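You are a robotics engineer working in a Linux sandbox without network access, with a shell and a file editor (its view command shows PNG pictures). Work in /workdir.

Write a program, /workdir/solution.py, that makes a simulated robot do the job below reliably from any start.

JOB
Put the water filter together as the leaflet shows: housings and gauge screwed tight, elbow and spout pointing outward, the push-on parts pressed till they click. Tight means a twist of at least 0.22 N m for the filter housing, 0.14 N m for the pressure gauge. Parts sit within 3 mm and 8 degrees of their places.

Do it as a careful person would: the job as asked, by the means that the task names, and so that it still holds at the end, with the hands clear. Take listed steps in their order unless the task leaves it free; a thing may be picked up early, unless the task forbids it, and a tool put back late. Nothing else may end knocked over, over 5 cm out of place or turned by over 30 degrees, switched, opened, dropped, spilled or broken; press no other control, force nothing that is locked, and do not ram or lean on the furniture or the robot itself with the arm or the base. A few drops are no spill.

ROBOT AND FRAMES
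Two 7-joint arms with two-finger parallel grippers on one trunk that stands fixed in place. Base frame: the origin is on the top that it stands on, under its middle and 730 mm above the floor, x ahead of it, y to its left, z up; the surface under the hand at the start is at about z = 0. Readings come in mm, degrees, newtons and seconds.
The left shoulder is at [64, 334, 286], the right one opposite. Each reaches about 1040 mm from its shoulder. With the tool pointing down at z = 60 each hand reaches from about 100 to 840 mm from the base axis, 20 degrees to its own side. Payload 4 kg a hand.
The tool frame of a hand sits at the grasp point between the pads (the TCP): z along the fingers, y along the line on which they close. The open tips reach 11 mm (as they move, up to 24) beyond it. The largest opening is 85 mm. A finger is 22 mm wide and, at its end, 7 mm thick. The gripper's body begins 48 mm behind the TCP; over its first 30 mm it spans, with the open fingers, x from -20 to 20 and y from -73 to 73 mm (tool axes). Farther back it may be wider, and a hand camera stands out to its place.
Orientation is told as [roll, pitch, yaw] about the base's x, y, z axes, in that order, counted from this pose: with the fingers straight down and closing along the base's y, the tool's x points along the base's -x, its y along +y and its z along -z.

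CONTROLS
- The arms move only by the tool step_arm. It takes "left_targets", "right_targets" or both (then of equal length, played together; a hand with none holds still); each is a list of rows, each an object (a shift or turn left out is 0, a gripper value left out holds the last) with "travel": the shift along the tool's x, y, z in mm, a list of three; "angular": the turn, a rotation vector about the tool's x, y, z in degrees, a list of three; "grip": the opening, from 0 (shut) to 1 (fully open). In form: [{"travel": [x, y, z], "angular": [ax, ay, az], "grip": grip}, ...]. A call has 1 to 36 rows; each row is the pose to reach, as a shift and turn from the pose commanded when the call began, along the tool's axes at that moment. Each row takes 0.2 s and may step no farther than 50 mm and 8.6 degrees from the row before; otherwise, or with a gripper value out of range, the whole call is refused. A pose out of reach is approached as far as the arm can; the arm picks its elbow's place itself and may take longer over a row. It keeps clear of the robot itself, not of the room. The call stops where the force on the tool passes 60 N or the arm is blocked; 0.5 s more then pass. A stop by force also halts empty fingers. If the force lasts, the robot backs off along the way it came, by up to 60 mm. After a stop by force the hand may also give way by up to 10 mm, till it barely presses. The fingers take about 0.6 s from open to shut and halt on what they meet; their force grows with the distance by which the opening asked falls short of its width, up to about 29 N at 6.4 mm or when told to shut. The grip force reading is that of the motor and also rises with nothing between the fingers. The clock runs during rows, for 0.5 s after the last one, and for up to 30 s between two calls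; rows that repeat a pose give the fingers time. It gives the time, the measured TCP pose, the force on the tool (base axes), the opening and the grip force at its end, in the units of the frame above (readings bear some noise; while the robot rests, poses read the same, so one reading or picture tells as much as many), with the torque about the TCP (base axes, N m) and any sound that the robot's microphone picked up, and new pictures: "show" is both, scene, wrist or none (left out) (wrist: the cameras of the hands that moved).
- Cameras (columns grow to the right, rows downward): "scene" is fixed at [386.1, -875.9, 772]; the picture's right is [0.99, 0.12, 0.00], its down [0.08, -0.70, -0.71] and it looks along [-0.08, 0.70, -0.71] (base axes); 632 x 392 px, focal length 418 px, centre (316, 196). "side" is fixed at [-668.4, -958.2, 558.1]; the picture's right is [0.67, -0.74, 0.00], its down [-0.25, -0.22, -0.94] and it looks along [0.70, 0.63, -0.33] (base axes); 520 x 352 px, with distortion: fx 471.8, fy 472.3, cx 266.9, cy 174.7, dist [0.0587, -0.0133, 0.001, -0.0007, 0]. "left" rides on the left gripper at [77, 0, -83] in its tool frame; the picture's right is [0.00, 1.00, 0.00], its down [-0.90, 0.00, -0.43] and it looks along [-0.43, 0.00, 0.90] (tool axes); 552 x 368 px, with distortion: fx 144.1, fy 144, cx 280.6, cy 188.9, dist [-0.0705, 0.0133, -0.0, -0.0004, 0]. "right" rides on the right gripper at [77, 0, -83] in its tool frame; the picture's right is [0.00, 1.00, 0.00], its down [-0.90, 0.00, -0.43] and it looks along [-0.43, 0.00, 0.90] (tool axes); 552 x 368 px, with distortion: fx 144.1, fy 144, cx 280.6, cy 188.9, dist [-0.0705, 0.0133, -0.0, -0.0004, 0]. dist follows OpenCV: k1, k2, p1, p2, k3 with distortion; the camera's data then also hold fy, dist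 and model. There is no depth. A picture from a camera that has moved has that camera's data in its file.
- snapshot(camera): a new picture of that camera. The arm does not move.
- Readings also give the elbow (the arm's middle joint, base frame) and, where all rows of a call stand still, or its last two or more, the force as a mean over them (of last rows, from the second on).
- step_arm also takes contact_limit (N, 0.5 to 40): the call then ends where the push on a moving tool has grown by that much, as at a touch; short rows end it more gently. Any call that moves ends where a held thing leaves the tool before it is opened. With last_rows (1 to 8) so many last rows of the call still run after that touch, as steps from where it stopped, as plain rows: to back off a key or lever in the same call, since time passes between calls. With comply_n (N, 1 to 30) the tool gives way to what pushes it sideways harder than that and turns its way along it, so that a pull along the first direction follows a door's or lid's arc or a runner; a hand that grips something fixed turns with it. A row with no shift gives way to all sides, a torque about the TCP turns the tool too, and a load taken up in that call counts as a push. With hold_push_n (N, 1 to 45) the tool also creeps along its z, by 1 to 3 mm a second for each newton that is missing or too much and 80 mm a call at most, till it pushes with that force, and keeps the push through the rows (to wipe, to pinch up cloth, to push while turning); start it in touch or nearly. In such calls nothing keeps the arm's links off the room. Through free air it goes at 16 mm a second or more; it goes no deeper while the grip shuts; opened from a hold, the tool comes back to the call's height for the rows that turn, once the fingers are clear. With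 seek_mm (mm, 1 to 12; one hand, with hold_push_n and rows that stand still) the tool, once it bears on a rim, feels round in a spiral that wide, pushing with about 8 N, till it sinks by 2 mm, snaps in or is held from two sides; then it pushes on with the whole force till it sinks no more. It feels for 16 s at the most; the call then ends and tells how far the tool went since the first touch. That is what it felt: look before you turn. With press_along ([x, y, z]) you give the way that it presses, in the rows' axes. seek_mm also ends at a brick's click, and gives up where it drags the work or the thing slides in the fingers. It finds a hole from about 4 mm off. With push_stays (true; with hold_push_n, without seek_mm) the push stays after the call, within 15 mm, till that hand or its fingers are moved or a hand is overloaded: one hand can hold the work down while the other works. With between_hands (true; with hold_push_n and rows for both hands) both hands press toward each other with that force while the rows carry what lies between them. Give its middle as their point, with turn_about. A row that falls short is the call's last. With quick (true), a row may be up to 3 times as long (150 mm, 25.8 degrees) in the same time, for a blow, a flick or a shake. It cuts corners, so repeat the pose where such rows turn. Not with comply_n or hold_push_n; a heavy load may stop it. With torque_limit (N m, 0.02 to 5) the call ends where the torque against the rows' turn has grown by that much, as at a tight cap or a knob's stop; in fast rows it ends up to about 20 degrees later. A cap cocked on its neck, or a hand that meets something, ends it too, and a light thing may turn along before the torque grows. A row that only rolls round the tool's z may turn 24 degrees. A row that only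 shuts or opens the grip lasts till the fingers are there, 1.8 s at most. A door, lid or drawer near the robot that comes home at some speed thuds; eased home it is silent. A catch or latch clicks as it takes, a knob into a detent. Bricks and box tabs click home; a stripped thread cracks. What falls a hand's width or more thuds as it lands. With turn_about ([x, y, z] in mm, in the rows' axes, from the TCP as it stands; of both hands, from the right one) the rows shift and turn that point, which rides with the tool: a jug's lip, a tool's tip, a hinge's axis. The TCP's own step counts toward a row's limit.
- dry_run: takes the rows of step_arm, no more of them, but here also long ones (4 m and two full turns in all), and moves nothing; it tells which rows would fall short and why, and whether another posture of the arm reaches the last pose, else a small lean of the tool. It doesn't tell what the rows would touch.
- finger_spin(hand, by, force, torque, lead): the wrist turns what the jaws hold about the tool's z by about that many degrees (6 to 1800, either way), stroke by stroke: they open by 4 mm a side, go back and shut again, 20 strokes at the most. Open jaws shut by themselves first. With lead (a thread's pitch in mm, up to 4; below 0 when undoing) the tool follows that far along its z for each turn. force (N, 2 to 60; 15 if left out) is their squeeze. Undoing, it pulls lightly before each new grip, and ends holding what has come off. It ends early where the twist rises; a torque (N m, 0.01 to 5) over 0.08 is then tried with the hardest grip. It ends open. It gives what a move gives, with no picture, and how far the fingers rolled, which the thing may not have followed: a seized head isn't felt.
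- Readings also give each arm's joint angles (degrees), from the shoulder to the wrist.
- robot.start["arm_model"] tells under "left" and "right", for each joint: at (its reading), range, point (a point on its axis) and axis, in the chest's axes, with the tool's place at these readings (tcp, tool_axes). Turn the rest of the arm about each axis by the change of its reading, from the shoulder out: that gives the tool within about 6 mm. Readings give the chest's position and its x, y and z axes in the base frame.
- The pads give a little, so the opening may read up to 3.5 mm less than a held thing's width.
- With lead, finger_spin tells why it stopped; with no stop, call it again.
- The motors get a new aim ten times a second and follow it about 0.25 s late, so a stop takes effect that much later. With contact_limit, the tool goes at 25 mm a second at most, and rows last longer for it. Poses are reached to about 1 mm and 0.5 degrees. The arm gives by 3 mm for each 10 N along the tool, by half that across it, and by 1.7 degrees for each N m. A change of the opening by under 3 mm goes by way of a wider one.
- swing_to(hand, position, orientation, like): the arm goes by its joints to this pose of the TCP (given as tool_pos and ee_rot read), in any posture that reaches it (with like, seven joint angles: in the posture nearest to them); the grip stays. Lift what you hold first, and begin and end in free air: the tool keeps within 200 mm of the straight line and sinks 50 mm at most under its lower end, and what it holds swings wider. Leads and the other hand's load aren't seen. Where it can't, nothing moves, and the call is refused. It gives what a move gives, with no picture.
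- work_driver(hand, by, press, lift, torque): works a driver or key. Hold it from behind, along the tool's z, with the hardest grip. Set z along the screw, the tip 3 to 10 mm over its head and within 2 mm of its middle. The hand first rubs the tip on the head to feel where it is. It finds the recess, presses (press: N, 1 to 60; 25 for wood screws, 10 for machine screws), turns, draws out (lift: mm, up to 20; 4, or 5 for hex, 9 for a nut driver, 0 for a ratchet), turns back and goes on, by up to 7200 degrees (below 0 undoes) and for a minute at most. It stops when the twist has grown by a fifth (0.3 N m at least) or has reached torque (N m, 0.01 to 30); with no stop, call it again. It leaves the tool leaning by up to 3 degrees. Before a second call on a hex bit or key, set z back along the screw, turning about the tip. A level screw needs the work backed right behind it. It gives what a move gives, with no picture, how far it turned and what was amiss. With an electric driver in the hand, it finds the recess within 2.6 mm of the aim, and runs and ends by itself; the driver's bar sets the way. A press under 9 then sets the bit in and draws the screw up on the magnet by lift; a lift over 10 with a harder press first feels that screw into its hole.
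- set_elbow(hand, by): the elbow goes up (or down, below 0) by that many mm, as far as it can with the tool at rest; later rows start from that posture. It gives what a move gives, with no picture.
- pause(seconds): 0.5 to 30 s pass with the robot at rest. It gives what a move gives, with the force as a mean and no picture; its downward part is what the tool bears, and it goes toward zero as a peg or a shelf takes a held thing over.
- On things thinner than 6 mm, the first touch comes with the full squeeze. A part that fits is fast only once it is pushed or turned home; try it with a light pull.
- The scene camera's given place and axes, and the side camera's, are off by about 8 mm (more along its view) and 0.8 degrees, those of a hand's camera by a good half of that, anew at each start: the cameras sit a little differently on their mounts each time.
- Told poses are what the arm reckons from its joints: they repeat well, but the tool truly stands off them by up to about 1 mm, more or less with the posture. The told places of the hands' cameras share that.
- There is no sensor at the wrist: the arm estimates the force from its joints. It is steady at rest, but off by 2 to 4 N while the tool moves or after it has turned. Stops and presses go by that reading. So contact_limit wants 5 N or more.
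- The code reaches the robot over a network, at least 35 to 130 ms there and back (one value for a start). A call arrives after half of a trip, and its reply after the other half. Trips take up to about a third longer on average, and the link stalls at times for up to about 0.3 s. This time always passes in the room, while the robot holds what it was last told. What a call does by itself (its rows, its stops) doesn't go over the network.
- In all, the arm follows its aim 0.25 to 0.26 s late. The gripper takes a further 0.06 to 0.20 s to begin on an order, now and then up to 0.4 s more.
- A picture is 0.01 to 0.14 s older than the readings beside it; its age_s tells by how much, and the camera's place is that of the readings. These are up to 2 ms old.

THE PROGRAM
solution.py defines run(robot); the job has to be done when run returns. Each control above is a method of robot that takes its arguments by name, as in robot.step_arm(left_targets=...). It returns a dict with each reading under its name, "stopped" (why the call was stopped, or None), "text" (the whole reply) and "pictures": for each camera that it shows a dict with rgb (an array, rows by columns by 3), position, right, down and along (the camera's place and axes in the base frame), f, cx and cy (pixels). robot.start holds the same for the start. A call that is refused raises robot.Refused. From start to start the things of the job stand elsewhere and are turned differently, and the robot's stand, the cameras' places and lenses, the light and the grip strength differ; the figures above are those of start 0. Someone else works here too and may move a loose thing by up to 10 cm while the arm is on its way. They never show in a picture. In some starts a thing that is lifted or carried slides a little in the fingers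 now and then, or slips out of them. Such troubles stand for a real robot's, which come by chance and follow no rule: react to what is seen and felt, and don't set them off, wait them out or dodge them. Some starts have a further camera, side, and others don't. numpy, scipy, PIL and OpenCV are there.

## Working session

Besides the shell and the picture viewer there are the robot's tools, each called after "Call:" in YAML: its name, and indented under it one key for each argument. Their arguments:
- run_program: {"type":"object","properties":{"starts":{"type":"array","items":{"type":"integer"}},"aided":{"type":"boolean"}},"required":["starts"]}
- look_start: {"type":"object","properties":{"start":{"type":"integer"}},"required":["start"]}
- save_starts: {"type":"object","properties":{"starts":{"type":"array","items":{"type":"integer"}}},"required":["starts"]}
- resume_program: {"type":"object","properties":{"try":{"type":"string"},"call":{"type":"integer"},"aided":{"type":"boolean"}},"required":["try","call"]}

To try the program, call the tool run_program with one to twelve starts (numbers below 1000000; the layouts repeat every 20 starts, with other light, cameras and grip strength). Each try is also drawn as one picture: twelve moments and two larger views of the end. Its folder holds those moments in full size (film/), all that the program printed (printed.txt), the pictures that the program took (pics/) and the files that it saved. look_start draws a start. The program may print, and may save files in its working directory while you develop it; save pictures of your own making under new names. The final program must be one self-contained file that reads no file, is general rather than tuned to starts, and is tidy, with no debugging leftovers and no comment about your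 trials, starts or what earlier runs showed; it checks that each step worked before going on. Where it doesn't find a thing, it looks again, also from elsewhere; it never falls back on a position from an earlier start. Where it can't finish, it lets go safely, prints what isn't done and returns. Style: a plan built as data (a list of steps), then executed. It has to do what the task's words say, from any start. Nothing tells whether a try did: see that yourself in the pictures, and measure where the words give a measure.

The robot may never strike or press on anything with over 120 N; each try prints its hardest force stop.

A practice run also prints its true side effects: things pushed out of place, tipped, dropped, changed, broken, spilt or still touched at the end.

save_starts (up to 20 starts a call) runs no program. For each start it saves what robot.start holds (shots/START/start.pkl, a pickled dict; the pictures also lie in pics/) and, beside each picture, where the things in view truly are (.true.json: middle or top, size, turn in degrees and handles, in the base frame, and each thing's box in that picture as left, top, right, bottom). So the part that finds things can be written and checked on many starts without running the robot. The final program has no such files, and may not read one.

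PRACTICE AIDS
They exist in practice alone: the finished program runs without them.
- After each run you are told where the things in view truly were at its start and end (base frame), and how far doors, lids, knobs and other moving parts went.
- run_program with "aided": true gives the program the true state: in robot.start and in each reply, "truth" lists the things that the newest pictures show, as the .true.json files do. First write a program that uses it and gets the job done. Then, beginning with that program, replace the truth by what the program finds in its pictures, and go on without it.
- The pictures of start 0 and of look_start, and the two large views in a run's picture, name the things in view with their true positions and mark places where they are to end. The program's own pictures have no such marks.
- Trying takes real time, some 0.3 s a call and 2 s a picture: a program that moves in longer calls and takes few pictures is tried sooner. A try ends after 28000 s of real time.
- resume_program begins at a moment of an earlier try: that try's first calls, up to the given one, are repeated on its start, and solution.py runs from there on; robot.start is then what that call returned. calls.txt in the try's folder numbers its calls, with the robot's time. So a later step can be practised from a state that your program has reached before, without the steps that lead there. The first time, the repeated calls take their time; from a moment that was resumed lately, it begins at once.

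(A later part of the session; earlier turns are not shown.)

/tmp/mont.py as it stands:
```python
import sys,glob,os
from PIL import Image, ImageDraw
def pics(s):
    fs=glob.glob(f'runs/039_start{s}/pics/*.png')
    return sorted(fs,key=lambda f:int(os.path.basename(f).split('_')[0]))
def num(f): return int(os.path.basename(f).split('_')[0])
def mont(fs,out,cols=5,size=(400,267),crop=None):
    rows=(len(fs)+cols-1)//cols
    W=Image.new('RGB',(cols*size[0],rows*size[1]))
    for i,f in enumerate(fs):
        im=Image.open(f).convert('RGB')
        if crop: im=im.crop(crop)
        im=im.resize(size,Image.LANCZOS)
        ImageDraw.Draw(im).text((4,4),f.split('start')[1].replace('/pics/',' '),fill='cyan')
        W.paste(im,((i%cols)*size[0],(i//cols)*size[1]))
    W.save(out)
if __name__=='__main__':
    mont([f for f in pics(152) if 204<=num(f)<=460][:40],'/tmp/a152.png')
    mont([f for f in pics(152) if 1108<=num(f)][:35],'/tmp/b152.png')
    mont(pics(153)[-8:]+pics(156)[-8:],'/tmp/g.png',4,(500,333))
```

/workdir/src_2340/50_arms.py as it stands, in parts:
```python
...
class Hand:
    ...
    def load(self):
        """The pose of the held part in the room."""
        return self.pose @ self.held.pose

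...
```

```bash
cd /workdir; cat src/40_table.py src/45_finding.py src/47_fallen.py; cat runs/039_start152/pics/1141_left.json
```

```text
# ---------------------------------------------------------------- the table

def learn_colours(views, base):
    """Takes a camera's white from the base's plate and its wood colour from the table around it."""
    def tones_at(points):
        seen = [(view, view.project(carry(base, points))) for view in views]
        return np.vstack([sample(view.tones(), pixels)[view.shows(pixels)] for view, pixels in seen])

    camera = views[0].camera
    plate = tones_at(lattice(range(-125, 126, 5), range(-60, 61, 5), [PLATE]).reshape(-1, 3))
    around = lattice(range(-260, 261, 8), range(-200, 201, 8), [0]).reshape(-1, 3)
    camera.white = np.median(plate[plate[:, 0] >= np.percentile(plate[:, 0], 40)], 0)
    camera.wood = np.median(tones_at(around[(abs(around[:, :2]) > (160, 95)).any(1)]), 0) - camera.white


def bare_wood(view):
    """1 where a picture shows the table's wood."""
    colour, wood = (view.tones() - view.camera.white)[..., 1:], view.camera.wood[1:]
    along, across = colour @ wood / (wood @ wood), colour @ (-wood[1], wood[0]) / (wood @ wood)
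    return cv2.medianBlur(((along > 0.5) & (along < 1.7) & (abs(across) < 0.25)).astype(np.float32), 5)


class Table:
    """A map of the table that tells for each cell how high a thing on it may be."""
    CELL, UNKNOWN = 10, 200

    def __init__(self):
        self.grid = lattice(range(-350, 1050, self.CELL), range(-1300, 1300, self.CELL), [0])[:, :, 0]
        self.heights = np.full(self.grid.shape[:2], self.UNKNOWN, np.float32)

    def at(self, layer, points):
        """The values of a map layer under points."""
        cells = np.round((points[..., :2] - self.grid[0, 0, :2]) / self.CELL).astype(int)
        cells = np.clip(cells, 0, np.array(layer.shape) - 1)
        return layer[cells[..., 0], cells[..., 1]]

    def distance(self, point):
        return np.linalg.norm(self.grid[..., :2] - point[:2], axis=2)

    def clearance(self, shapes):
        return clearance(shapes, self.grid.reshape(-1, 3)).reshape(self.heights.shape)

    def hull(self, points):
        """True for the cells that lie between some points."""
        cells = np.round((np.array(points)[:, 1::-1] - self.grid[0, 0, 1::-1]) / self.CELL).astype(np.int32)
        return cv2.fillConvexPoly(np.zeros(self.heights.shape, np.uint8), cv2.convexHull(cells), 1) > 0

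    def sight(self, view, height, steepness):
        """1 where a view shows the cells from well above, fading to 0 at that slope of its rays."""
        points = self.grid + height * UP
        ray = view.pose[:3, 3] - points
        slope = np.hypot(ray[..., 0], ray[..., 1]) / np.maximum(ray[..., 2], 1)
        return view.shows(view.project(points)) * np.clip(2 * (steepness - slope), 0, 1)

    def take_in(self, view):
        """The air is free wherever the wood shows through it."""
        wood = bare_wood(view)
        for height in range(0, self.UNKNOWN, 25):
            free = (sample(wood, view.project(self.grid + height * UP)) > 0.9) & (self.sight(view, height, 2) > 0)
            self.heights[free] = np.minimum(self.heights[free], height)

    def margin(self):
        """How far each cell lies inside the open table; small things on it don't count."""
        patches, _ = ndimage.label(ndimage.binary_opening(self.heights == 0, np.ones((3, 3))))
        top = patches == 1 + np.bincount(patches.ravel(), minlength=2)[1:].argmax()
        top = ndimage.binary_fill_holes(ndimage.binary_closing(top, iterations=3))
        return ndimage.distance_transform_edt(top) * self.CELL


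# ---------------------------------------------------------------- finding parts

# Ranges of a pixel's tones: its brightness beside that of the wood around, red over green, green over blue.
COLOURS = {"white": ((0.16, 9), (-0.06, 0.06), (-0.06, 0.08)),
           "grey": ((-0.25, 0.18), (-0.08, 0.03), (-0.1, 0.04)),
           "chrome": ((-9, 9), (-0.06, 0.07), (-0.08, 0.11)),
           "cream": ((-0.25, 9), (0, 0.11), (0, 0.17)),
           "black": ((-9, -0.5), (-0.06, 0.15), (-0.1, 0.22)),
           "blue": ((-9, 0.1), (-9, -0.04), (-9, -0.15)),
           "green": ((-9, 0.1), (-9, -0.15), (0.12, 9)),
           "red": ((-9, 9), (0.38, 9), (-0.1, 0.25)),
           "yellow": ((-0.1, 9), (0, 0.28), (0.48, 9)),
           "brass": ((-9, 9), (0.08, 0.45), (0.52, 9))}


def per_view(function):
    """Keeps what a function has worked out from a view."""
    def remembered(view, *details):
        if (function, details) not in view.memory:
            view.memory[function, details] = function(view, *details)
        return view.memory[function, details]
    return remembered


@per_view
def shades(view):
    tones = (view.tones() - view.camera.white).astype(np.float32)
    wood = bare_wood(view) * view.open + 1e-4
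    tones[..., 0] -= cv2.GaussianBlur(wood * tones[..., 0], (0, 0), 20) / cv2.GaussianBlur(wood, (0, 0), 20)
    return tones


@per_view
def colour_map(view, colour):
    """How well each pixel matches a colour, from 0 to 1.

    "cord" is any thin dark line, and "other" is anything that is unlike the table's wood.
    """
    tones, wood = shades(view), view.camera.wood[1:].astype(np.float32)
    if colour == "cord":
        return np.clip(5 * cv2.morphologyEx(tones[..., 0], cv2.MORPH_BLACKHAT, np.ones((9, 9))) - 0.4, 0, 1)
    if colour == "other":
        off_colour = abs(tones[..., 1:] @ wood / (wood @ wood) - 1)
        return np.clip(4 * np.maximum(off_colour, -0.15 - tones[..., 0]) - 1, 0, 1)
    low, high = np.float32(COLOURS[colour]).T
    return np.clip(1 + (np.minimum(tones - low, high - tones) / np.float32([0.12, 0.04, 0.07])).min(2), 0, 1)


@per_view
def candidates(view, kind, level, cell=2.5):
    """Places at which one view shows something like the face of a part that stands on that level."""
    colour, inner, outer, height = kind.face
    eye = view.pose[:3, 3]
    reach = 1.9 * (eye[2] - level - height)
    if reach < 50:
        return []
    grid = lattice(*(eye[:2, None] + np.arange(-reach, reach, cell)), [level + height])[:, :, 0]
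    pixels = view.project(grid)
    above = sample(colour_map(view, colour) * view.open, pixels)
    radius = np.linalg.norm(lattice(*[np.arange(-40, 41, cell)] * 2), axis=2)
    face, around = (radius >= inner) & (radius <= outer), abs(radius - outer - 7) < 3
    score = cv2.filter2D(above, -1, face / face.sum() - around / around.sum())
    peaks = (score > 0.4) & (score == ndimage.maximum_filter(score, 11))
    return list(grid[peaks] - height * UP)


def likeness(view, kind, places, others):
    """For each place: how well its colours match a part's, and how good the view of it is."""
    def share(colour, offsets):
        points = places[:, None] + offsets
        pixels = view.project(points)
        shown = view.shows(pixels)
        for shapes, pose in others:
            shown &= ~hidden(shapes, eye, points.reshape(-1, 3), pose).reshape(shown.shape)
        return (sample(colour_map(view, colour), pixels) * shown).sum(1) / np.maximum(shown.sum(1), 1), shown.mean(1)

    colour, inner, outer, height = kind.face
    eye, ring = view.pose[:3, 3], circle(12)[0]
    face, shown = share(colour, ring * (inner + (outer - inner) * np.tile([[0.35], [0.65]], (6, 1))) + height * UP)
    around, _ = share(colour, ring * (outer + 6) + height * UP)
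    ray = eye - places - height * UP
    steep = np.clip(1.7 - 0.7 * np.hypot(ray[:, 0], ray[:, 1]) / np.maximum(ray[:, 2], 1), 0, 1)
    return np.maximum(face - 0.7 * around, 0), shown ** 2 * steep * np.minimum(320 / np.linalg.norm(ray, axis=1), 1)


def flank_match(views, kind, place):
    """How well the side of a part at that place has the colour of its kind."""
    matches, weights = [0], [0.2]
    for view in views:
        ray = view.pose[:3, 3] - place - 50 * UP
        pixels = view.project(place + kind.radius * unit(ray * (1, 1, 0)) + np.outer((30, 45, 60), UP))
        matches.append(sample(colour_map(view, kind.flank), pixels).mean())
        breadth = np.clip(2 * (np.hypot(*ray[:2]) - 35) / ray[2], 0, 1)
        weights.append(view.shows(pixels).all() * breadth * min(350 / np.linalg.norm(ray), 1) ** 3)
    return np.average(matches, weights=weights)


def arm_match(views, kind, pose):
    """How well a part's arm, at this pose, stands out by its colour."""
    if not kind.arm:
        return 0
    colour, near, far, height = kind.arm
    points = carry(pose, lattice(np.linspace(near, far, 8), (-11, 0, 11), [height]))[:, :, 0]
    return np.mean([sample(colour_map(view, colour) * view.open, view.project(points)) @ (-0.3, 1, -0.3)
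                    for view in views])


def fit_standing(views, kind, pose, others=()):
    """Fits an upright part near a pose, trying its headings."""
    if kind.period:
        turned = [pose @ turn(z=yaw) for yaw in range(0, kind.period, 5 if kind.arm else 10)]
        turned.sort(key=lambda guess: -arm_match(views, kind, guess))
        tries = [fit(views, kind.shapes, guess, (3, 3, 0, 0, 0, 4), (3, 2), others) for guess in turned[:9]]
        pose = max(tries, key=lambda found: found[1] + 0.3 * arm_match(views, kind, found[0]))[0]
    return fit(views, kind.shapes, pose, (4, 4, 0, 0, 0, 6 * bool(kind.period)), (3, 2, 2), others)


def sightings(views, kind, level, allowed, others):
    """Parts of a kind that the views agree on, as (belief, pose); allowed tells where they can be."""
    places = np.array([place for view in views for place in candidates(view, kind, level)]).reshape(-1, 3)
    places = places[allowed(places)]
    if not len(places):
        return []
    match, weight = np.array([likeness(view, kind, places, others) for view in views]).transpose(1, 2, 0)
    agreed = (match * weight).sum(1) / (weight.sum(1) + 0.5)
    found = []
    while agreed.max() > 0.3 and len(found) < 8:
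        best = agreed.argmax()
        clear = [views[i] for i in np.argsort(-weight[best] * match[best])[:5] if weight[best, i] > 0]
        pose, _ = fit_standing(clear, kind, shift(*places[best]), others)
        support = np.mean([fit([view], kind.shapes, pose, (2, 2, 0, 0, 0, 0), (3, 2), others)[1] for view in clear[:3]])
        belief = agreed[best] * support * (flank_match(views, kind, pose[:3, 3]) if kind.flank else 1)
        found.append((belief, pose))
        agreed[np.linalg.norm(places - places[best], axis=1) < 20] = 0
    return found


# ---------------------------------------------------------------- finding parts that have fallen over

class Body:
    """A part as it shows from any side.

    sections are its radii and heights from the underside up; the one at index shown has the colour.
    rests are the ways in which it can lie, each as a tilt and the bearing of its arm from straight down.
    """

    def __init__(self, sections, colour, shown=0, bore=0, rests=((90, 0),), arm=(), shapes=None):
        tops = [top for _, top in sections]
        self.sections = [Cylinder(radius, bottom, top) for (radius, top), bottom in zip(sections, [0, *tops])]
        self.shapes = shapes or [*self.sections, *arm] + [rim(bore, 0)] * (bore > 0)
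        self.colour, self.shown, self.bore, self.rests = colour, self.sections[shown], bore, rests
        self.centre = (self.shown.bottom + self.shown.top) / 2 * UP

    def at_rest(self, angle):
        """Its pose on the table at a tilt, with the centre of its coloured section above the origin."""
        pose = turn(y=angle) @ shift(*-self.centre)
        return shift(z=-self.lowest(pose)) @ pose

    def lowest(self, pose):
        return pose[2, 3] + min(z * pose[2, 2] - section.radius * np.hypot(*pose[2, :2])
                                for section in self.sections for z in (section.bottom, section.top))


BODIES = {**{kind: Body([(18, 16), (17.4, 82), (18, 90), (5.7, 97.5)], colour, 1, 6.5)
             for kind, colour in ((WHITE, "other"), (BLACK, "black"), (GREEN, "green"))},
          HOUSING: Body([(28, 16), (26, 104), (27.7, 124)], "other", 1, 24.2),
          SPOUT: Body([(12.6, 21), (10.3, 139.4)], "other", 1, 7, ((91, 84), (91, -84)), SPOUT.shapes[2:]),
          ELBOW: Body([(15.4, 39.5)], "other", 0, 11, ((90, 74), (90, -74), (90, 180), (135, 0)), ELBOW.shapes[2:]),
          VALVE: Body([(8, 20), (3, 31)], "brass", shapes=VALVE.shapes),
          SCREEN: Body([(6.9, 24)], "other"),
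          GAUGE: Body([(11.3, 12), (17.7, 28)], "other", 1, 0, ((40, 0), (90, 0), (180, 0))),
          CAP: Body([(11.5, 12), (21.3, 15)], "blue", 1, 6.5, ((50, 0),)),
          MARKER: Body([(16.7, 14)], "yellow", 0, 6.3),
          KNOB: Body([(13.8, 18)], "red", 0, 3.5)}


def colour_plan(views, colour, grid, height, known):
    """How well the views agree that something new with a colour is at that height above the points of a grid."""
    total, weights = 0, 0.1
    for view in views:
        eye, points = view.pose[:3, 3], grid + height * UP
        pixels, ray = view.project(points), eye - points
        weight = view.shows(pixels) * np.clip(250 * ray[..., 2] / (ray ** 2).sum(2), 0, 1) ** 3
        seen = weight > 0.02
        ends = points - ray * height / ray[..., 2:] * (colour == "other")
        seen[seen] = ~hidden(known, eye, ends[seen])
        total, weights = total + seen * weight * sample(colour_map(view, colour), pixels), weights + seen * weight
    return total / weights


def patches(plan, length, width, cell):
    """For each cell of a plan: how well an oblong patch around it stands out, and at which heading."""
    span = np.arange(-34, 35) * cell
    scores, yaws = [], np.arange(0, 180, 6 if length > 50 else 15)
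    for yaw in yaws:
        x, y, _ = np.moveaxis(carry(turn(z=-yaw), lattice(span, span, [0])[:, :, 0]), 2, 0)
        outside = np.maximum(abs(x) - length / 2, abs(y) - width / 2)
        masks = (outside < 0) & (abs(y) < 0.3 * width), *((abs(outside - 8) < 3) & side for side in (y < 0, y > 0))
        stripe, *sides = (cv2.filter2D(plan, -1, mask / mask.sum()) for mask in masks)
        scores.append(stripe - 0.8 * np.maximum(*sides) - 0.5 * np.minimum(*sides))
    return np.max(scores, 0), yaws[np.argmax(scores, 0)]


@per_view
def silhouettes(view, colour):
    """The same view with no edges but those of a colour."""
    plain = copy(view)
    plain.image = np.dstack([40 * colour_map(view, colour)] * 3)
    return plain


def fit_lying(views, kind, pose, others, reaches=(4, 3, 2, 2), loose=0):
    """Refines the pose of a part that lies; loose is the play in its height, slope and roll."""
    frame = shift(*Part(kind, pose).middle()) @ turn(z=np.degrees(np.arctan2(pose[1, 2], pose[0, 2])))

    def moved(p):
        return frame @ nudge(p[:6]) @ inverse(frame) @ pose @ turn(z=p[6])

    p, support = align(views, BODIES[kind].shapes, lambda p, view: inverse(view.pose) @ moved(p),
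                       (4, 4, loose, 0, loose, 8, loose * bool(kind.arm)), reaches, others)
    return moved(p), support


def upside_down(views, kind, pose):
    """Whether a flat part that seems to stand has its dark bore on top."""
    if kind not in (CAP, MARKER, KNOB):
        return False
    disc = np.vstack([circle(6 * k)[0] * k / 10 * kind.radius for k in range(1, 7)])
    depths = []
    for view in views:
        pixels = view.project(carry(pose, disc + kind.height * UP))
        if view.shows(pixels).all():
            depths.append(np.subtract(*np.percentile(sample(shades(view)[..., 0], pixels), (60, 6))))
    return np.median(depths or 0) > 0.33


def contrast(view, kind, pose, known):
    """How much more the rim of a part's silhouette is unlike wood than the band around it is."""
    eye, middle = view.pose[:3, 3], Part(kind, pose).middle()
    across = unit(np.cross(middle - eye, view.pose[:3, 1]))
    span = np.arange(-1, 1, 0.02) * (max(kind.height / 2, kind.radius) + 22)
    points = middle + lattice(span, span) @ np.array([across, unit(np.cross(middle - eye, across))])
    ends = (eye + (points - eye) * (eye[2] + 1) / np.maximum(eye[2] - points[..., 2:], 1)).reshape(-1, 3)
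    inside = hidden(BODIES[kind].shapes, eye, ends, pose).reshape(points.shape[:2])
    depth = ndimage.distance_transform_edt(inside) + ndimage.distance_transform_edt(~inside)
    pixels = view.project(points)
    band = (depth * (span[1] - span[0]) < 5) & view.shows(pixels) & ~hidden(known, eye, ends).reshape(inside.shape)
    unlike = sample(colour_map(view, "other"), pixels)
    return np.subtract(*[unlike[band & side].sum() / ((band & side).sum() + 5) for side in (inside, ~inside)])


def best_lie(views, kind, guesses, others, known):
    """The likeliest of some ways for a part to lie, flat or propped up on something, as (merit, pose)."""
    def rated(fitted, doubt=0):
        pose, support = fitted
        outlined = np.mean([contrast(view, kind, pose, known) for view in views]) if bold else support
        return (support + outlined) / 2 + 0.3 * arm_match(views, kind, pose) - doubt, pose

    def first(rating):
        return rating[0]

    bold = BODIES[kind].colour == "other" or kind.height > 50
    plain = [silhouettes(view, "other") for view in views] if bold else views
    if bold:
        guesses = [fit_lying(plain, kind, guess, others, (6, 3))[0] for guess in guesses]
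    _, pose = max((rated(fit_lying(views, kind, guess, others, (3, 2))) for guess in guesses), key=first)
    ratings = [rated(fit_lying(views, kind, pose, others))]
    for start in (pose, pose @ shift(z=kind.height) @ turn(x=180)) * (len(views) > 1):
        rough, _ = fit_lying(plain, kind, start, others, (10, 8, 6, 4), 8)
        propped = fit_lying(views, kind, rough, others, loose=4)
        if BODIES[kind].lowest(propped[0]) > -2:
            ratings.append(rated(propped, 0.12))
    return max(ratings, key=first)


def lying_sightings(views, kind, level, allowed, others, known, cell=2.5):
    """Like sightings, for parts that have fallen over; known are the shapes of all else that is on the table."""
    body, found = BODIES[kind], []
    eyes = np.array([view.pose[:3, 3] for view in views])
    spans = [np.arange(min(eyes[:, i] - 1.3 * eyes[:, 2]), max(eyes[:, i] + 1.3 * eyes[:, 2]), cell) for i in (0, 1)]
    grid = lattice(*spans, [level])[:, :, 0]
    plan = colour_plan(views, body.colour, grid, min(kind.width, kind.height) / 2, known)
    for angle, roll in body.rests:
        rest, shown = body.at_rest(angle), body.shown
        length = abs(rest[0, ::2]) @ (2 * shown.radius, shown.top - shown.bottom) + 28 * (kind in (WHITE, HOUSING))
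        play = 8 * min(max(int(length / 16) - 2, 0), 2 + 2 * bool(kind.arm))
        score, yaws = patches(plan, length, 2 * shown.radius, cell)
        peaks = (score > 0.3) & (score == ndimage.maximum_filter(score, 25 if length > 50 else 11))
        peaks[peaks] = allowed(grid[peaks])
        for match, yaw, *place in sorted(zip(score[peaks], yaws[peaks], *grid[peaks].T))[-4:]:
            near = [views[i] for i in np.linalg.norm(eyes - place, axis=1).argsort()[:3]]
            guesses = [shift(*place) @ turn(z=yaw + more) @ rest @ turn(z=roll) @ shift(z=along)
                       for more in range(0, 360, 360 if angle == 180 else 180 if kind.height > 50 else 30)
                       for along in range(-play, play + 1, 8)]
            merit, pose = best_lie(near, kind, guesses, others, known)
            found.append((np.sqrt(match) * max(merit, 0) ** 1.25, pose))
    return found


{"position": [238.4, 988.4, 361.5], "right": [1.0, -0.0003, -0.0005], "down": [-0.0001, -0.9015, 0.4329], "along": [-0.0006, -0.4329, -0.9015], "f": 144.1, "cx": 280.6, "cy": 188.9, "fy": 144.0, "dist": [-0.0705, 0.0133, -0.0, -0.0004, 0], "model": "radial", "age_s": 0.039}
```

```bash
cd /workdir; cat src/50_arms.py src/60_grasps.py; sed -n 1,90p src/30_vision.py
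```

```text
# ---------------------------------------------------------------- the arms

SHORTEST_SPAN, LONGEST_SPAN = 252, 715      # from shoulder to wrist
SHARPEST_WRIST = 110
CLEAR_HEIGHT = 178                          # above all the parts


class Trouble(Exception):
    """Something did not work as planned."""


class Dropped(Trouble):
    """A part has left the fingers."""


class DeadEnd(Trouble):
    """Trying again would do harm."""


def tool_pose(point, yaw, lean=0):
    """The fingers down at a point, the camera towards yaw and the wrist leaning that way."""
    return shift(*point) @ turn(z=yaw) @ turn(y=lean) @ turn(x=180)


def way_out(tool):
    """The way from a pose for each mm of height: straight up or, beside the bracket, back along the fingers."""
    tucked = BRACKET.gaps(tool[None, :3, 3])[0][0] < 35 and tool[2, 2] < -0.5
    return tool[:3, 2] / tool[2, 2] if tucked else UP


class Hand:
    def __init__(self, robot, side):
        self.robot, self.side = robot, side
        self.sounds = []
        self.held = None    # a Part, with its pose in the tool's frame
        self.grasp = None
        self.released = None    # its pose and its load when it last let go
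        self.in_vain = []       # poses that it could not reach or work from
        self.note(robot.start)
        self.last_held = self.pose
        model = robot.start["arm_model"][side]
        points = np.array([*model["point"], model["tcp"]])
        self.shoulder = robot.start["chest position"] + points[0] * (1, 1, 0)
        self.upper_arm, self.forearm, self.length = np.linalg.norm(np.diff(points[1::2], axis=0), axis=1)
        self.sense = np.sign(model["axis"][0][2])
        self.camera = Camera(robot.start["pictures"][side], self.pose)

    def note(self, reply):
        pose = shift(*reply[self.side + "_tool_pos"])
        pose[:3, :3] = Rotation.from_euler("xyz", reply[self.side + "_ee_rot"], degrees=True).as_matrix()
        self.pose = pose @ FINGERS_DOWN
        self.width = reply[self.side + "_gripper_width"]
        self.sounds += re.findall("snap|pop|crack", str(reply.get("heard")))
        return reply

    def view(self, picture):
        return View(picture, self.camera, self.pose, self.width)

    def look(self):
        return self.view(self.robot.snapshot(camera=self.side)["pictures"][self.side])

    def wrist(self, pose):
        """From the shoulder to the wrist."""
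        return pose[:3, 3] - self.length * pose[:3, 2] - self.shoulder

    def stance(self, pose):
        """The arm's bearing and level reach, and the tool's roll, pitch and side lean in the arm's plane."""
        x, y, _ = self.wrist(pose)
        bearing = np.degrees(np.arctan2(y, x))
        local = turn(z=-bearing) @ pose @ turn(x=180)
        pitch, aside, roll = Rotation.from_matrix(local[:3, :3]).as_euler("YXZ", degrees=True)
        return bearing, np.hypot(x, y), roll, pitch, aside

    def passes(self, wrists):
        """How near the arm comes to the other arm's column with its wrist at these offsets from the shoulder."""
        way, column = wrists[..., :2], np.array([0, -2 * self.shoulder[1]])
        along = np.clip(way @ column / ((way ** 2).sum(-1) + 1), 0, 1)
        return np.linalg.norm(way * along[..., None] - column, axis=-1)

    def reaches(self, pose):
        wrist = self.wrist(pose)
        span = np.linalg.norm(wrist)
        if not (SHORTEST_SPAN < span < LONGEST_SPAN and self.passes(wrist) > 140 and wrist[0] > -3 * abs(wrist[1])):
            return False
        forearm_slant = np.arccos((span ** 2 + self.forearm ** 2 - self.upper_arm ** 2) / (2 * span * self.forearm))
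        return np.degrees(np.arccos(wrist @ pose[:3, 2] / span) - forearm_slant) < SHARPEST_WRIST

    def posture(self, pose):
        """Joint angles near those that reach a pose with the elbow up."""
        bearing, out, roll, pitch, _ = self.stance(pose)
        a, b, rise = self.upper_arm, self.forearm, self.wrist(pose)[2]
        bend = np.arccos(np.clip((out ** 2 + rise ** 2 - a * a - b * b) / (2 * a * b), -1, 1))
        lift = np.arctan2(out, rise) - np.arctan2(b * np.sin(bend), a + b * np.cos(bend))
        lift, bend = np.degrees([lift, bend])
        return [self.sense * bearing, lift, 0, bend, 0, 180 + pitch - lift - bend, self.sense * roll]

    def spot(self, bearing, out, height, roll):
        point = carry(turn(z=bearing), (out, 0, height)) + self.shoulder * (1, 1, 0)
        return tool_pose(point, bearing + roll)

    def swing(self, goal):
        angles = Rotation.from_matrix((goal @ FINGERS_DOWN)[:3, :3]).as_euler("xyz", degrees=True)
        self.note(self.robot.swing_to(hand=self.side, position=goal[:3, 3].tolist(), orientation=angles.tolist(),
                                      like=list(map(float, self.posture(goal)))))
        self.check_load()

    def route(self, goal, pull):
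        """Poses near the straight line but round the arm's own column, drawn up and towards the shoulder by pull."""
        (a, out_a, roll_a, *_), (b, out_b, roll_b, *_) = self.stance(self.pose), self.stance(goal)
        heights, sweep = (self.pose[2, 3], goal[2, 3]), np.radians(abs(b - a)) + 0.01
        for share in np.linspace(0, 1, max(int(abs(b - a) / 45), pull > 0) + 2)[1:-1]:
            out = np.sin(sweep) / (np.sin(share * sweep) / out_b + np.sin(sweep - share * sweep) / out_a)
            bearing, height, roll = np.dot([(a, b), heights, (roll_a, roll_b)], (1 - share, share))
            yield self.spot(bearing, max(min(out, 560) * (sweep < 3) - pull, 260), height + 15 + pull / 2, roll)
        yield goal

    def travel(self, goal):
        """Through free air."""
        for pull in (0, 70, 140):
            self.rise()
            with suppress(self.robot.Refused):
                for pose in self.route(goal, pull):
                    self.swing(pose)
                break
        self.check_at(goal)

    def check_at(self, goal):
        if np.linalg.norm((self.pose - goal)[:3, 3]) > 4 or angle_between(self.pose, goal) > 4:
            self.in_vain.append(goal)
            raise Trouble(f"the {self.side} hand did not get where it was sent")

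    def play(self, rows, **options):
        reply = self.note(self.robot.step_arm(**{self.side + "_targets": rows}, **options))
        self.check_load()
        return reply

    def move(self, goal, pace=45, width=None, **options):
        """In a straight line, by pace mm a row."""
        way = inverse(self.pose) @ goal
        travel, angular = way[:3, 3], rotation_vector(way)
        count = min(int(max(np.linalg.norm(travel) / pace, np.linalg.norm(angular) / 8)) + 1, 36)
        grip = {} if width is None else {"grip": min(width / 85, 1)}
        return self.play([{"travel": (k * travel).tolist(), "angular": (k * angular).tolist(), **grip}
                          for k in np.linspace(0, 1, count + 1)[1:]], **options)

    def lift(self, height, **options):
        return self.move(shift(z=height) @ self.pose, **options)

    def grip(self, width):
        self.play([{"grip": min(width / 85, 1)}])

    def press(self, force, **options):
        """Straight down."""
        return self.play([{"travel": [0, 0, 0]}] * 6, hold_push_n=force, press_along=(-self.pose[2, :3]).tolist(),
                         **options)

    def load(self):
        """The pose of the held part in the room."""
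        return self.pose @ self.held.pose

    def tips(self):
        """The lowest edge of the finger tips."""
        return carry(self.pose, (np.copysign(11, -self.pose[2, 0]), 0, tip_reach(self.width)))

    def check_load(self):
        if self.held and self.width < 3:
            kind, self.held = self.held.kind, None
            self.lift(2, width=85)
            raise Dropped(f"the {kind.name} is not in the fingers")
        if self.held:
            self.last_held = self.pose

    def holds_well(self):
        return abs(self.width - self.grasp.width(self.held.kind)) < 4.5

    def rise(self):
        """Up, till the fingers and their load are above all the parts, however the hand turns."""
        below = 20
        if self.held:
            ends = carry(self.held.pose, np.outer((0, self.held.kind.height), UP))
            below = max(*np.linalg.norm(ends, axis=1), below) + self.held.kind.radius * (self.grasp.lean in SIDE_LEANS)
        if self.pose[2, 3] - below < CLEAR_HEIGHT - 5:
            self.move(shift(*way_out(self.pose) * (CLEAR_HEIGHT + below - self.pose[2, 3])) @ self.pose)

    def perch(self):
        """A pose out of the other arm's way."""
        return self.spot(55 * np.sign(self.shoulder[1]), 250, 480, 0)

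    def parked(self):
        return np.linalg.norm((self.perch() - self.pose)[:3, 3]) < 10

    def park(self):
        if not self.parked():
            self.travel(self.perch())


# ---------------------------------------------------------------- choosing grasps

LEANS = 0, 4, -4, 8, -8, 15, -15, 22, -22, 30, -30
STEEP_LEANS = 38, -38                                   # for a part that stands under the bracket
SIDE_LEANS = -55, -65, -78, -135, 46, 60, 78, 130       # for a part that has fallen over
SPIN_STEP = 10


@dataclass(frozen=True)
class Grasp:
    """How a part sits in a hand; twist is the camera's bearing from the part's arm, if it has one."""
    hand: Hand
    lean: float
    twist: float
    level: float = 0.53     # where on its length a tall part is held from the side

    def side_hold(self, kind):
        """How far the tips reach beyond a part's axis, and the heights on it between which they lie."""
        slope = np.radians(abs(self.lean))
        beyond = min(kind.width / 2 - 1.2 - 11 * abs(np.cos(slope)), 14 if kind.height > 50 else kind.height / 14 + 1)
        span = 2 * (11 * np.sin(slope) + beyond * abs(np.cos(slope)))
        if kind.height > 50:
            low = self.level * kind.height - span / 2
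        elif abs(self.lean) < 90:
            low = 1
        else:
            low = max(section.top for section in BODIES[kind].sections if section.top - section.bottom > 5) - 1 - span
        return beyond, low, low + span

    def width(self, kind):
        if self.lean not in SIDE_LEANS:
            return kind.width
        _, low, high = self.side_hold(kind)
        held = [section for section in BODIES[kind].sections if section.top > low and section.bottom < high]
        return max(2 * section.radius for section in held)

    def tool(self, part, spin):
        """The tool's pose on a part, spun about the part's axis.  A leaning pad takes it nearer its low corner."""
        kind = part.kind
        if self.lean in SIDE_LEANS:
            beyond, low, high = self.side_hold(kind)
            aside, tips = 0, (low + high) / 2
        else:
            aside, beyond = 0.16 * self.lean, 0
            tips = max(kind.grip, 0.4 - part.pose[2, 3])
            tips += (11 - abs(aside)) * np.sin(np.radians(abs(self.lean))) * (kind.grip > 0)
        return (part.pose @ tool_pose(tips * UP, spin + self.twist, self.lean)
                @ shift(-aside, 0, beyond - tip_reach(self.width(kind))))


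def grasps_for(part, hands):
    leans, twists = LEANS + STEEP_LEANS * int(apart(part.pose, np.eye(4)) < 100), (-20, 0, 20, 160, 180, 200)
    if part.lying():
        upward = np.degrees(np.arctan2(part.pose[2, 1], part.pose[2, 0]))
        leans, twists = LEANS + SIDE_LEANS, (upward, upward + 180)
    twists = twists if part.kind.arm else (0,)
    off_centre = product(hands, SIDE_LEANS, twists, (0.3, 0.7) * int(part.lying() and part.kind.height > 50))
    return [Grasp(*choice) for choice in (*product(hands, leans, twists), *off_centre)]


@dataclass
class Approach:
    """The best way to bring a grasp to a place; from that spin the hand can turn clockwise by sweep."""
    cost: float
    spin: float
    sweep: float = 0


def approaches(part, grasps, obstacles, unknown, play, turning=False):
    """The approach of each grasp that can reach a part, with the fingers open by play beyond it.

    unknown(points) tells which points lie in space that has not been seen to be free.
    """
    kind, place = part.kind, part.middle()
    near = [shape for shape in obstacles if clearance([shape], place[None])[0] < 300]
    top = carry(part.pose, circle(8)[0] * kind.radius + kind.height * UP)

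    def cost(grasp, spin):
        hand, tool = grasp.hand, grasp.tool(part, spin)
        lean = tilt(tool @ FINGERS_DOWN)
        if part.lying() and lean > 53:
            return np.inf
        path = np.outer(np.linspace(0, CLEAR_HEIGHT - part.pose[2, 3], 10), way_out(tool))
        if not (hand.reaches(tool) and hand.reaches(shift(*path[-1]) @ tool)):
            return np.inf
        points = carry(tool, hand_points(kind.width + play))
        room = clearance(near, points).min()
        if room > 2 and np.linalg.norm(place) < 230:
            room = min(room, clearance([BRACKET], (points + path[:6, None]).reshape(-1, 3)).min())
        if room < (4 if turning else 2) or lean + tilt(part.pose) > 35 and points[:, 2].min() < 0.5:
            return np.inf
        blind = hidden(near, (tool @ hand.camera.mount)[:3, 3] + 30 * UP, top).mean()
        _, _, roll, _, aside = hand.stance(tool)
        cramped = (max(220 - hand.passes(hand.wrist(tool)), 0) / 30 + max(22 - clearance(COLUMNS, points).min(), 0)
                   + 3 * (abs(roll) + 1.5 * abs(aside) > 160))
        if lean > 25:
            cramped += 500 * unknown(points + CLEAR_HEIGHT * UP).mean()
        if lean > 50:
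            wrist = hand.shoulder + hand.wrist(tool) + 85 * circle(12)[0] - 60 * UP
            cramped += 40 * (unknown(wrist).any() or clearance(obstacles, wrist).min() < 1)
            cramped += max(380 - np.linalg.norm(hand.wrist(tool)), 0) / 2
        failed = sum(4 + 12 * (abs(wrap(heading(pose) - heading(tool))) < 35)
                     for pose in hand.in_vain if apart(pose, tool) < 40)
        return (20 / min(room, 20) + 5 * blind + min(40 * unknown(points).mean(), 5) + cramped + failed
                + (lean / 18) ** 2 + (aside / 20) ** 2 + (roll / 200) ** 2 + 15 * abs(grasp.level - 0.5))

    found = {}
    spins = -np.arange(0, 360, kind.period or SPIN_STEP)
    for grasp in grasps:
        if part.lying() and found.get(Grasp(grasp.hand, grasp.lean, grasp.twist), Approach(99, 0)).cost < 20:
            continue
        costs = np.array([cost(grasp, spin) for spin in spins])
        ways = [Approach(c, spin) for c, spin in zip(costs, spins)]
        if turning:
            rolls = [grasp.hand.stance(grasp.tool(part, spin))[2] for spin in spins]
            ways = [Approach(np.roll(costs, -i)[:n + 1].max() + 25 / n, spins[i], n * SPIN_STEP)
                    for i, n in product(range(len(spins)), range(3, 25)) if n * SPIN_STEP - 205 < rolls[i] < 172]
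        best = min(ways, key=lambda way: way.cost)
        if np.isfinite(best.cost):
            found[grasp] = best
    return found


def best_grasp(source, target):
    """The cheapest grasp that both sets of approaches have, with its cost."""
    shared = [(source[grasp].cost + target[grasp].cost, grasp) for grasp in source if grasp in target]
    return min(shared, key=lambda found: found[0], default=(np.inf, None))


# ---------------------------------------------------------------- pictures

OPPONENT = np.array([[0.33, 0.34, 0.33], [1, -1, 0], [0.5, 0.5, -1]], np.float32)


class Camera:
    """What is learnt about one camera: its place on its mount and its colour cast."""

    def __init__(self, picture, holder=np.eye(4)):
        told = shift(*picture["position"])
        axes = np.array([picture["right"], picture["down"], picture["along"]]).T
        told[:3, :3] = Rotation.from_matrix(axes).as_matrix()
        self.mount = inverse(holder) @ told
        self.white = self.wood = None


class View:
    """One picture.  For a hand's camera, holder is the tool's pose and width its opening."""

    def __init__(self, picture, camera, holder=np.eye(4), width=None):
        self.camera, self.holder = camera, holder
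        self.rgb = np.asarray(picture["rgb"])
        self.image = self.rgb.astype(np.float32) @ OPPONENT.T
        self.focal = np.array([picture["f"], picture.get("fy", picture["f"])])
        self.centre = np.array([picture["cx"], picture["cy"]])
        self.distortion = np.array(picture.get("dist", np.zeros(5)), float)
        self.size = np.array(self.rgb.shape[1::-1])
        self.open = self.open_pixels(width)
        self.memory = {}

    @property
    def pose(self):
        return self.holder @ self.camera.mount

    def pixels(self, local):
        """Pixels of points given in the camera's frame; those behind it land outside."""
        xy = np.clip(local[..., :2] / np.maximum(local[..., 2:], 1e-3), -4, 4)
        x, y = xy[..., 0], xy[..., 1]
        k1, k2, p1, p2, k3 = self.distortion
        r = x * x + y * y
        gain = 1 + r * (k1 + r * (k2 + r * k3))
        gain = np.where(r > 2, np.maximum(gain, 0.8), gain)
        bent = np.stack([x * gain + 2 * p1 * x * y + p2 * (r + 2 * x * x),
                         y * gain + p1 * (r + 2 * y * y) + 2 * p2 * x * y], -1)
        return bent * self.focal + self.centre

    def project(self, points):
        return self.pixels(carry(inverse(self.pose), points))

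    def rays(self, pixels):
        """Unit rays through pixels, in the camera's frame."""
        lens = np.array([[self.focal[0], 0, self.centre[0]], [0, self.focal[1], self.centre[1]], [0, 0, 1]])
        flat = cv2.undistortPoints(np.asarray(pixels, float).reshape(-1, 1, 2), lens, self.distortion)
        return unit(np.c_[flat[:, 0], np.ones(len(flat))])

    def open_pixels(self, width):
        """1 where the camera's own gripper is not in the way."""
        if width is None:
            return np.ones(self.rgb.shape[:2], np.float32)
        grid = lattice(np.arange(0.5, self.size[0], 2), np.arange(0.5, self.size[1], 2))
        mount = self.camera.mount
        covered = hidden(gripper_blocks(width), mount[:3, 3], carry(mount, 400 * self.rays(grid)))
        covered = ndimage.binary_dilation(covered.reshape(grid.shape[:2]).T)
        return cv2.resize(1 - covered.astype(np.float32), tuple(map(int, self.size)))

    def shows(self, pixels, border=3):
        inside = ((pixels > border) & (pixels < self.size - 1 - border)).all(-1)
        return inside & (sample(self.open, pixels) > 0.9)

    def tones(self):
        """Per pixel, as logarithms: brightness, red over green, green over blue."""
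        r, g, b = np.log(cv2.GaussianBlur(self.rgb.astype(np.float32), (0, 0), 0.5) + 12).transpose(2, 0, 1)
        return np.dstack([(r + g) / 2, r - g, g - b])


def sample(image, pixels, how=cv2.INTER_LINEAR):
    grid = np.clip(pixels, -99, 9999).astype(np.float32)
    if grid.ndim == 2:
        return cv2.remap(image, grid[None], None, how)[0]
    return cv2.remap(image, grid, None, how)


# ---------------------------------------------------------------- fitting models to edges

def find_edges(view, local, tangents, reach):
    """For model points in the camera's frame: the nearest strong edge across each, its normal and weight."""
    at = view.pixels(local)
    along = unit(view.pixels(local + 0.2 * tangents) - at)
    normal = np.c_[-along[:, 1], along[:, 0]]
    steps = np.arange(-reach - 1, reach + 1.01, 0.25)
```

```bash
cd /workdir; cat > /tmp/pos.py <<'EOF'
import sys,json; sys.path.insert(0,'/tmp')
from mont import *
for f in pics(152):
    n=num(f)
    if n<75 or 304<n<330 or 1075<n<1146:
        j=json.load(open(f[:-4]+'.json')); print(os.path.basename(f),j['position'],j['along'])
mont([f for f in pics(152) if num(f)<=71][:20],'/tmp/c152.png')
EOF
python /tmp/pos.py; sed -n '1020,1090p' runs/039_start152/calls.txt | tr '\n' ';'; ls shots | tr '\n' ' '; sed -n 150,229p src/30_vision.py
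```

```text
000_scene.png [-208.3, 1448.0, 1548.3] [0.2844, -0.5319, -0.7976]
000_left.png [-15.8, 677.7, 401.0] [0.4309, -0.0009, -0.9024]
000_right.png [291.4, 75.0, 439.0] [0.4292, -0.0012, -0.9032]
000_side.png [419.6, 532.2, 1147.4] [-0.1666, -0.0374, -0.9853]
004_right.png [172.4, 286.4, 277.0] [0.4322, 0.0216, -0.9016]
007_right.png [316.8, 352.2, 277.3] [-0.1564, -0.403, -0.9017]
010_right.png [310.8, 243.9, 277.5] [-0.3444, 0.2592, -0.9023]
018_left.png [134.4, 553.1, 277.6] [0.4147, -0.1257, -0.9013]
021_left.png [382.6, 433.7, 277.8] [-0.4116, -0.1316, -0.9018]
024_left.png [250.7, 466.3, 278.1] [-0.2326, 0.3585, -0.9041]
027_left.png [413.4, 774.9, 380.9] [-0.3075, -0.3086, -0.9001]
030_left.png [459.8, 560.5, 354.5] [-0.371, -0.2164, -0.9031]
032_left.png [459.1, 561.1, 219.2] [-0.3766, -0.2208, -0.8997]
035_left.png [458.9, 559.9, 176.6] [-0.3709, -0.2174, -0.903]
041_left.png [501.3, 174.4, 354.7] [-0.4019, 0.1408, -0.9048]
050_left.png [480.6, 448.6, 300.1] [-0.4282, -0.0406, -0.9027]
052_left.png [481.4, 444.9, 161.4] [-0.4292, -0.0232, -0.9029]
056_left.png [479.8, 445.1, 122.8] [-0.4281, -0.0232, -0.9034]
061_left.png [141.3, 836.8, 300.7] [-0.0757, -0.4259, -0.9016]
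071_left.png [333.9, 535.8, 285.5] [-0.3281, -0.287, -0.9]
306_left.png [106.4, 978.9, 252.0] [-0.053, -0.6079, -0.7923]
308_left.png [106.3, 979.3, 142.9] [-0.0416, -0.6099, -0.7915]
314_left.png [288.7, 845.5, 324.4] [-0.0008, 0.7941, -0.6078]
320_left.png [345.1, 813.7, 324.1] [0.6884, 0.3987, -0.6058]
324_left.png [344.3, 814.4, 290.2] [0.688, 0.3995, -0.6058]
326_left.png [365.5, 910.8, 347.4] [-0.43, 0.0023, -0.9028]
329_left.png [370.1, 756.3, 175.4] [-0.4331, -0.0028, -0.9014]
1078_left.png [291.3, 683.8, 291.0] [0.1816, -0.5184, -0.8356]
1080_left.png [292.2, 684.8, 177.9] [0.1732, -0.523, -0.8346]
1110_left.png [292.7, 682.9, 185.1] [0.1749, -0.5213, -0.8353]
1112_left.png [293.1, 682.7, 269.8] [0.1742, -0.5226, -0.8347]
1114_left.png [348.7, 517.5, 362.0] [-0.0007, -0.4303, -0.9026]
1116_left.png [287.8, 787.8, 362.1] [-0.0001, -0.4309, -0.9024]
1119_left.png [298.7, 353.1, 361.7] [0.0011, 0.4309, -0.9024]
1121_left.png [502.8, 815.5, 361.7] [-0.3057, -0.3057, -0.9017]
1123_left.png [438.4, 514.3, 363.3] [-0.3915, -0.1892, -0.9005]
1124_left.png [438.3, 514.3, 363.2] [-0.3915, -0.1896, -0.9004]
1126_left.png [240.8, 540.5, 361.6] [0.4309, -0.0005, -0.9024]
1128_left.png [532.7, 675.7, 361.4] [-0.3037, -0.3096, -0.901]
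1131_left.png [51.4, 590.2, 361.8] [0.4293, 0.0018, -0.9031]
1136_left.png [368.6, 148.0, 361.9] [-0.0036, -0.4328, -0.9015]
1141_left.png [238.4, 988.4, 361.5] [-0.0006, -0.4329, -0.9015]
1144_left.png [437.8, 513.4, 362.5] [-0.3914, -0.1862, -0.9012]
1145_left.png [437.8, 513.9, 362.4] [-0.3913, -0.1876, -0.901]
1020 1936.3 s step_arm;1021 1938.5 s step_arm;1022 1940.3 s step_arm;1023 1941.2 s step_arm;1024 1942.0 s step_arm;1025 1943.2 s step_arm;1026 1944.1 s step_arm;1027 1944.9 s step_arm;1028 1946.2 s step_arm;1029 1947.0 s step_arm;1030 1947.8 s step_arm;1031 1949.3 s step_arm;1032 1950.1 s step_arm;1033 1951.0 s step_arm;1034 1952.2 s step_arm;1035 1953.0 s step_arm;1036 1953.9 s step_arm;1037 1955.1 s step_arm;1038 1955.9 s step_arm;1039 1956.8 s step_arm;1040 1958.0 s step_arm;1041 1958.8 s step_arm;1042 1959.7 s step_arm;1043 1960.9 s step_arm;1044 1962.9 s step_arm;1045 1964.7 s step_arm;1046 1966.2 s step_arm;1047 1967.6 s step_arm;1048 1967.7 s snapshot;1049 1968.9 s step_arm;1050 1969.8 s snapshot;1051 1982.6 s swing_to;1052 1982.8 s snapshot;1053 2008.8 s swing_to;1054 2009.0 s snapshot;1055 2047.0 s swing_to;1056 2047.1 s snapshot;1057 2083.4 s swing_to;1058 2083.6 s snapshot;1059 2116.6 s swing_to;1060 2116.7 s snapshot;1061 2117.8 s snapshot;1062 2130.2 s swing_to;1063 2130.4 s snapshot;1064 2142.6 s swing_to;1065 2142.7 s snapshot;1066 2160.7 s swing_to;1067 2160.9 s snapshot;1068 2189.6 s swing_to;1069 2191.6 s swing_to;1070 2193.9 s swing_to;1071 2196.6 s swing_to;1072 2196.7 s snapshot;1073 2217.6 s swing_to;1074 2221.3 s swing_to;1075 2223.2 s swing_to;1076 2226.0 s swing_to;1077 2226.2 s snapshot;1078 2254.1 s swing_to;1079 2255.9 s swing_to;1080 2256.1 s snapshot;1081 2257.2 s snapshot;1082 2269.7 s swing_to;1083 2269.8 s snapshot;1084 2282.7 s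 swing_to;1085 2282.8 s snapshot;1086 2299.2 s swing_to;1087 2299.3 s snapshot;1088 2328.2 s swing_to;1089 2330.1 s swing_to;1090 2332.4 s swing_to;0 1 10 11 12 13 14 15 16 17 18 19 2 3 4 5 6 7 8 9 

def fit(views, shapes, pose, spread, reaches=(4, 3, 2, 2), others=()):
    """Refines a pose; spread holds the play along and about the model's own axes."""
    p, support = align(views, shapes, lambda p, view: inverse(view.pose) @ pose @ nudge(p), spread, reaches, others)
    return pose @ nudge(p), support


def base_pattern(yaw, cell):
    """The base from above, in the tones of View.tones with white at 0."""
    span = np.arange(-168, 169, cell)
    x, y, _ = np.moveaxis(carry(turn(z=-yaw), lattice(span, span, [0])[:, :, 0]), 2, 0)
    pattern = np.full(x.shape + (3,), (-0.4, 0.25, 0.45), np.float32)
    pattern[(abs(x) < 140) & (abs(y) < 75)] = 0
    spots = [(s, 24, (-0.5, -0.04, -0.04)) for s in STATIONS]
    spots += [(INLET, 12, (-0.8, 0, 0)), (FLOW, 12, (-0.6, 0, 0))]
    spots += [(PRESSURE, 12, (-0.6, 0.25, 0.8)), (OUTLET, 12, (-0.6, 0.25, 0.8))]
    for (u, v), radius, tone in spots:
        pattern[np.hypot(x - u, y - v) < radius] = tone
    for u, tone in ((0, (-0.9, 0, 0)), (85, (-0.5, -0.4, 0.3))):
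        pattern[(abs(x - u) < 25) & (abs(y + 7) < 6)] = tone
    used = (abs(x) < 152) & (abs(y) < 87)
    return cv2.GaussianBlur(pattern, (0, 0), 1), used.astype(np.float32)


def spot_base(view, near=None, cell=5):
    """The pose at which a view shows the base, and how well its edges bear that out."""
    if near is None:
        spans, yaws = (np.arange(-250, 1050, cell), np.arange(-1150, 1150, cell)), range(0, 360, 6)
    else:
        spans, yaws = near[:2, 3:] + np.arange(-240, 241, cell), heading(near) + np.arange(-45, 46, 3)
    grid = lattice(*spans, [PLATE + 3])[:, :, 0]
    pixels = view.project(grid)
    shown = view.shows(pixels)
    if not shown.any():
        return near, 0
    above = cv2.GaussianBlur(sample(view.tones(), pixels), (0, 0), 1)
    above[~shown] = np.median(above[shown], 0)
    gain = np.float32([1, 2, 1.5])
    above = (above - above.mean((0, 1))) * gain
    guesses, fits = [], []
    for yaw in yaws:
        pattern, used = base_pattern(yaw, cell)
        pattern = (pattern - pattern[used > 0].mean(0)) * used[..., None] * gain
        match = sum(cv2.filter2D(above[..., k], -1, pattern[..., k]) for k in range(3))
        power = cv2.filter2D((above ** 2).sum(2), -1, used)
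        power -= (cv2.filter2D(above, -1, used) ** 2).sum(2) / used.sum()
        match /= np.sqrt(np.maximum(power, 0) + 0.03 * used.sum())
        at = np.unravel_index(match.argmax(), match.shape)
        guesses.append((match[at], *grid[at][:2], yaw))
    for _, x, y, yaw in sorted(guesses)[-4:]:
        pose, support = fit([view], BASE, shift(x, y) @ turn(z=yaw), (15, 15, 8, 1, 1, 5), (5, 4, 3, 2, 2))
        fits.append((pose, support * np.sqrt(share_in_sight(view, BASE, pose))))
    return max(fits, key=lambda found: found[1])


def find_base(views):
    """The base's pose in the view that shows it best, or None."""
    pose, support = max(map(spot_base, views), key=lambda found: found[1])
    return upright(pose) if support > 0.36 else None


def calibrate(camera, views, base):
    """Corrects a camera's mount from its views of the base; returns the base's pose and the edges' support."""
    def placed(p, view):
        return inverse(view.pose @ nudge(p[:6])) @ base @ nudge(p[6:])

    def misfit(p):
        corners = lattice((-140, 140), (-75, 75), [PLATE])
        gaps = [carry(placed(p, view), corners) - carry(inverse(view.pose) @ pose, corners)
                for view, pose, support in spotted if support > 0.36]
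        return np.r_[np.ravel(gaps), p / np.maximum(spread, 0.01)]

    spread = (6, 6, 6, 0.6, 0.6, 0.6, 20, 20, 0, 0, 0, 5)
    spotted = [(view, *spot_base(view, base)) for view in views]
    p, support = align(views, BASE, placed, spread, (4, 3, 2, 2), start=optimize.least_squares(misfit, np.zeros(12)).x)
    camera.mount = camera.mount @ nudge(p[:6])
    return base @ nudge(p[6:]), support
```

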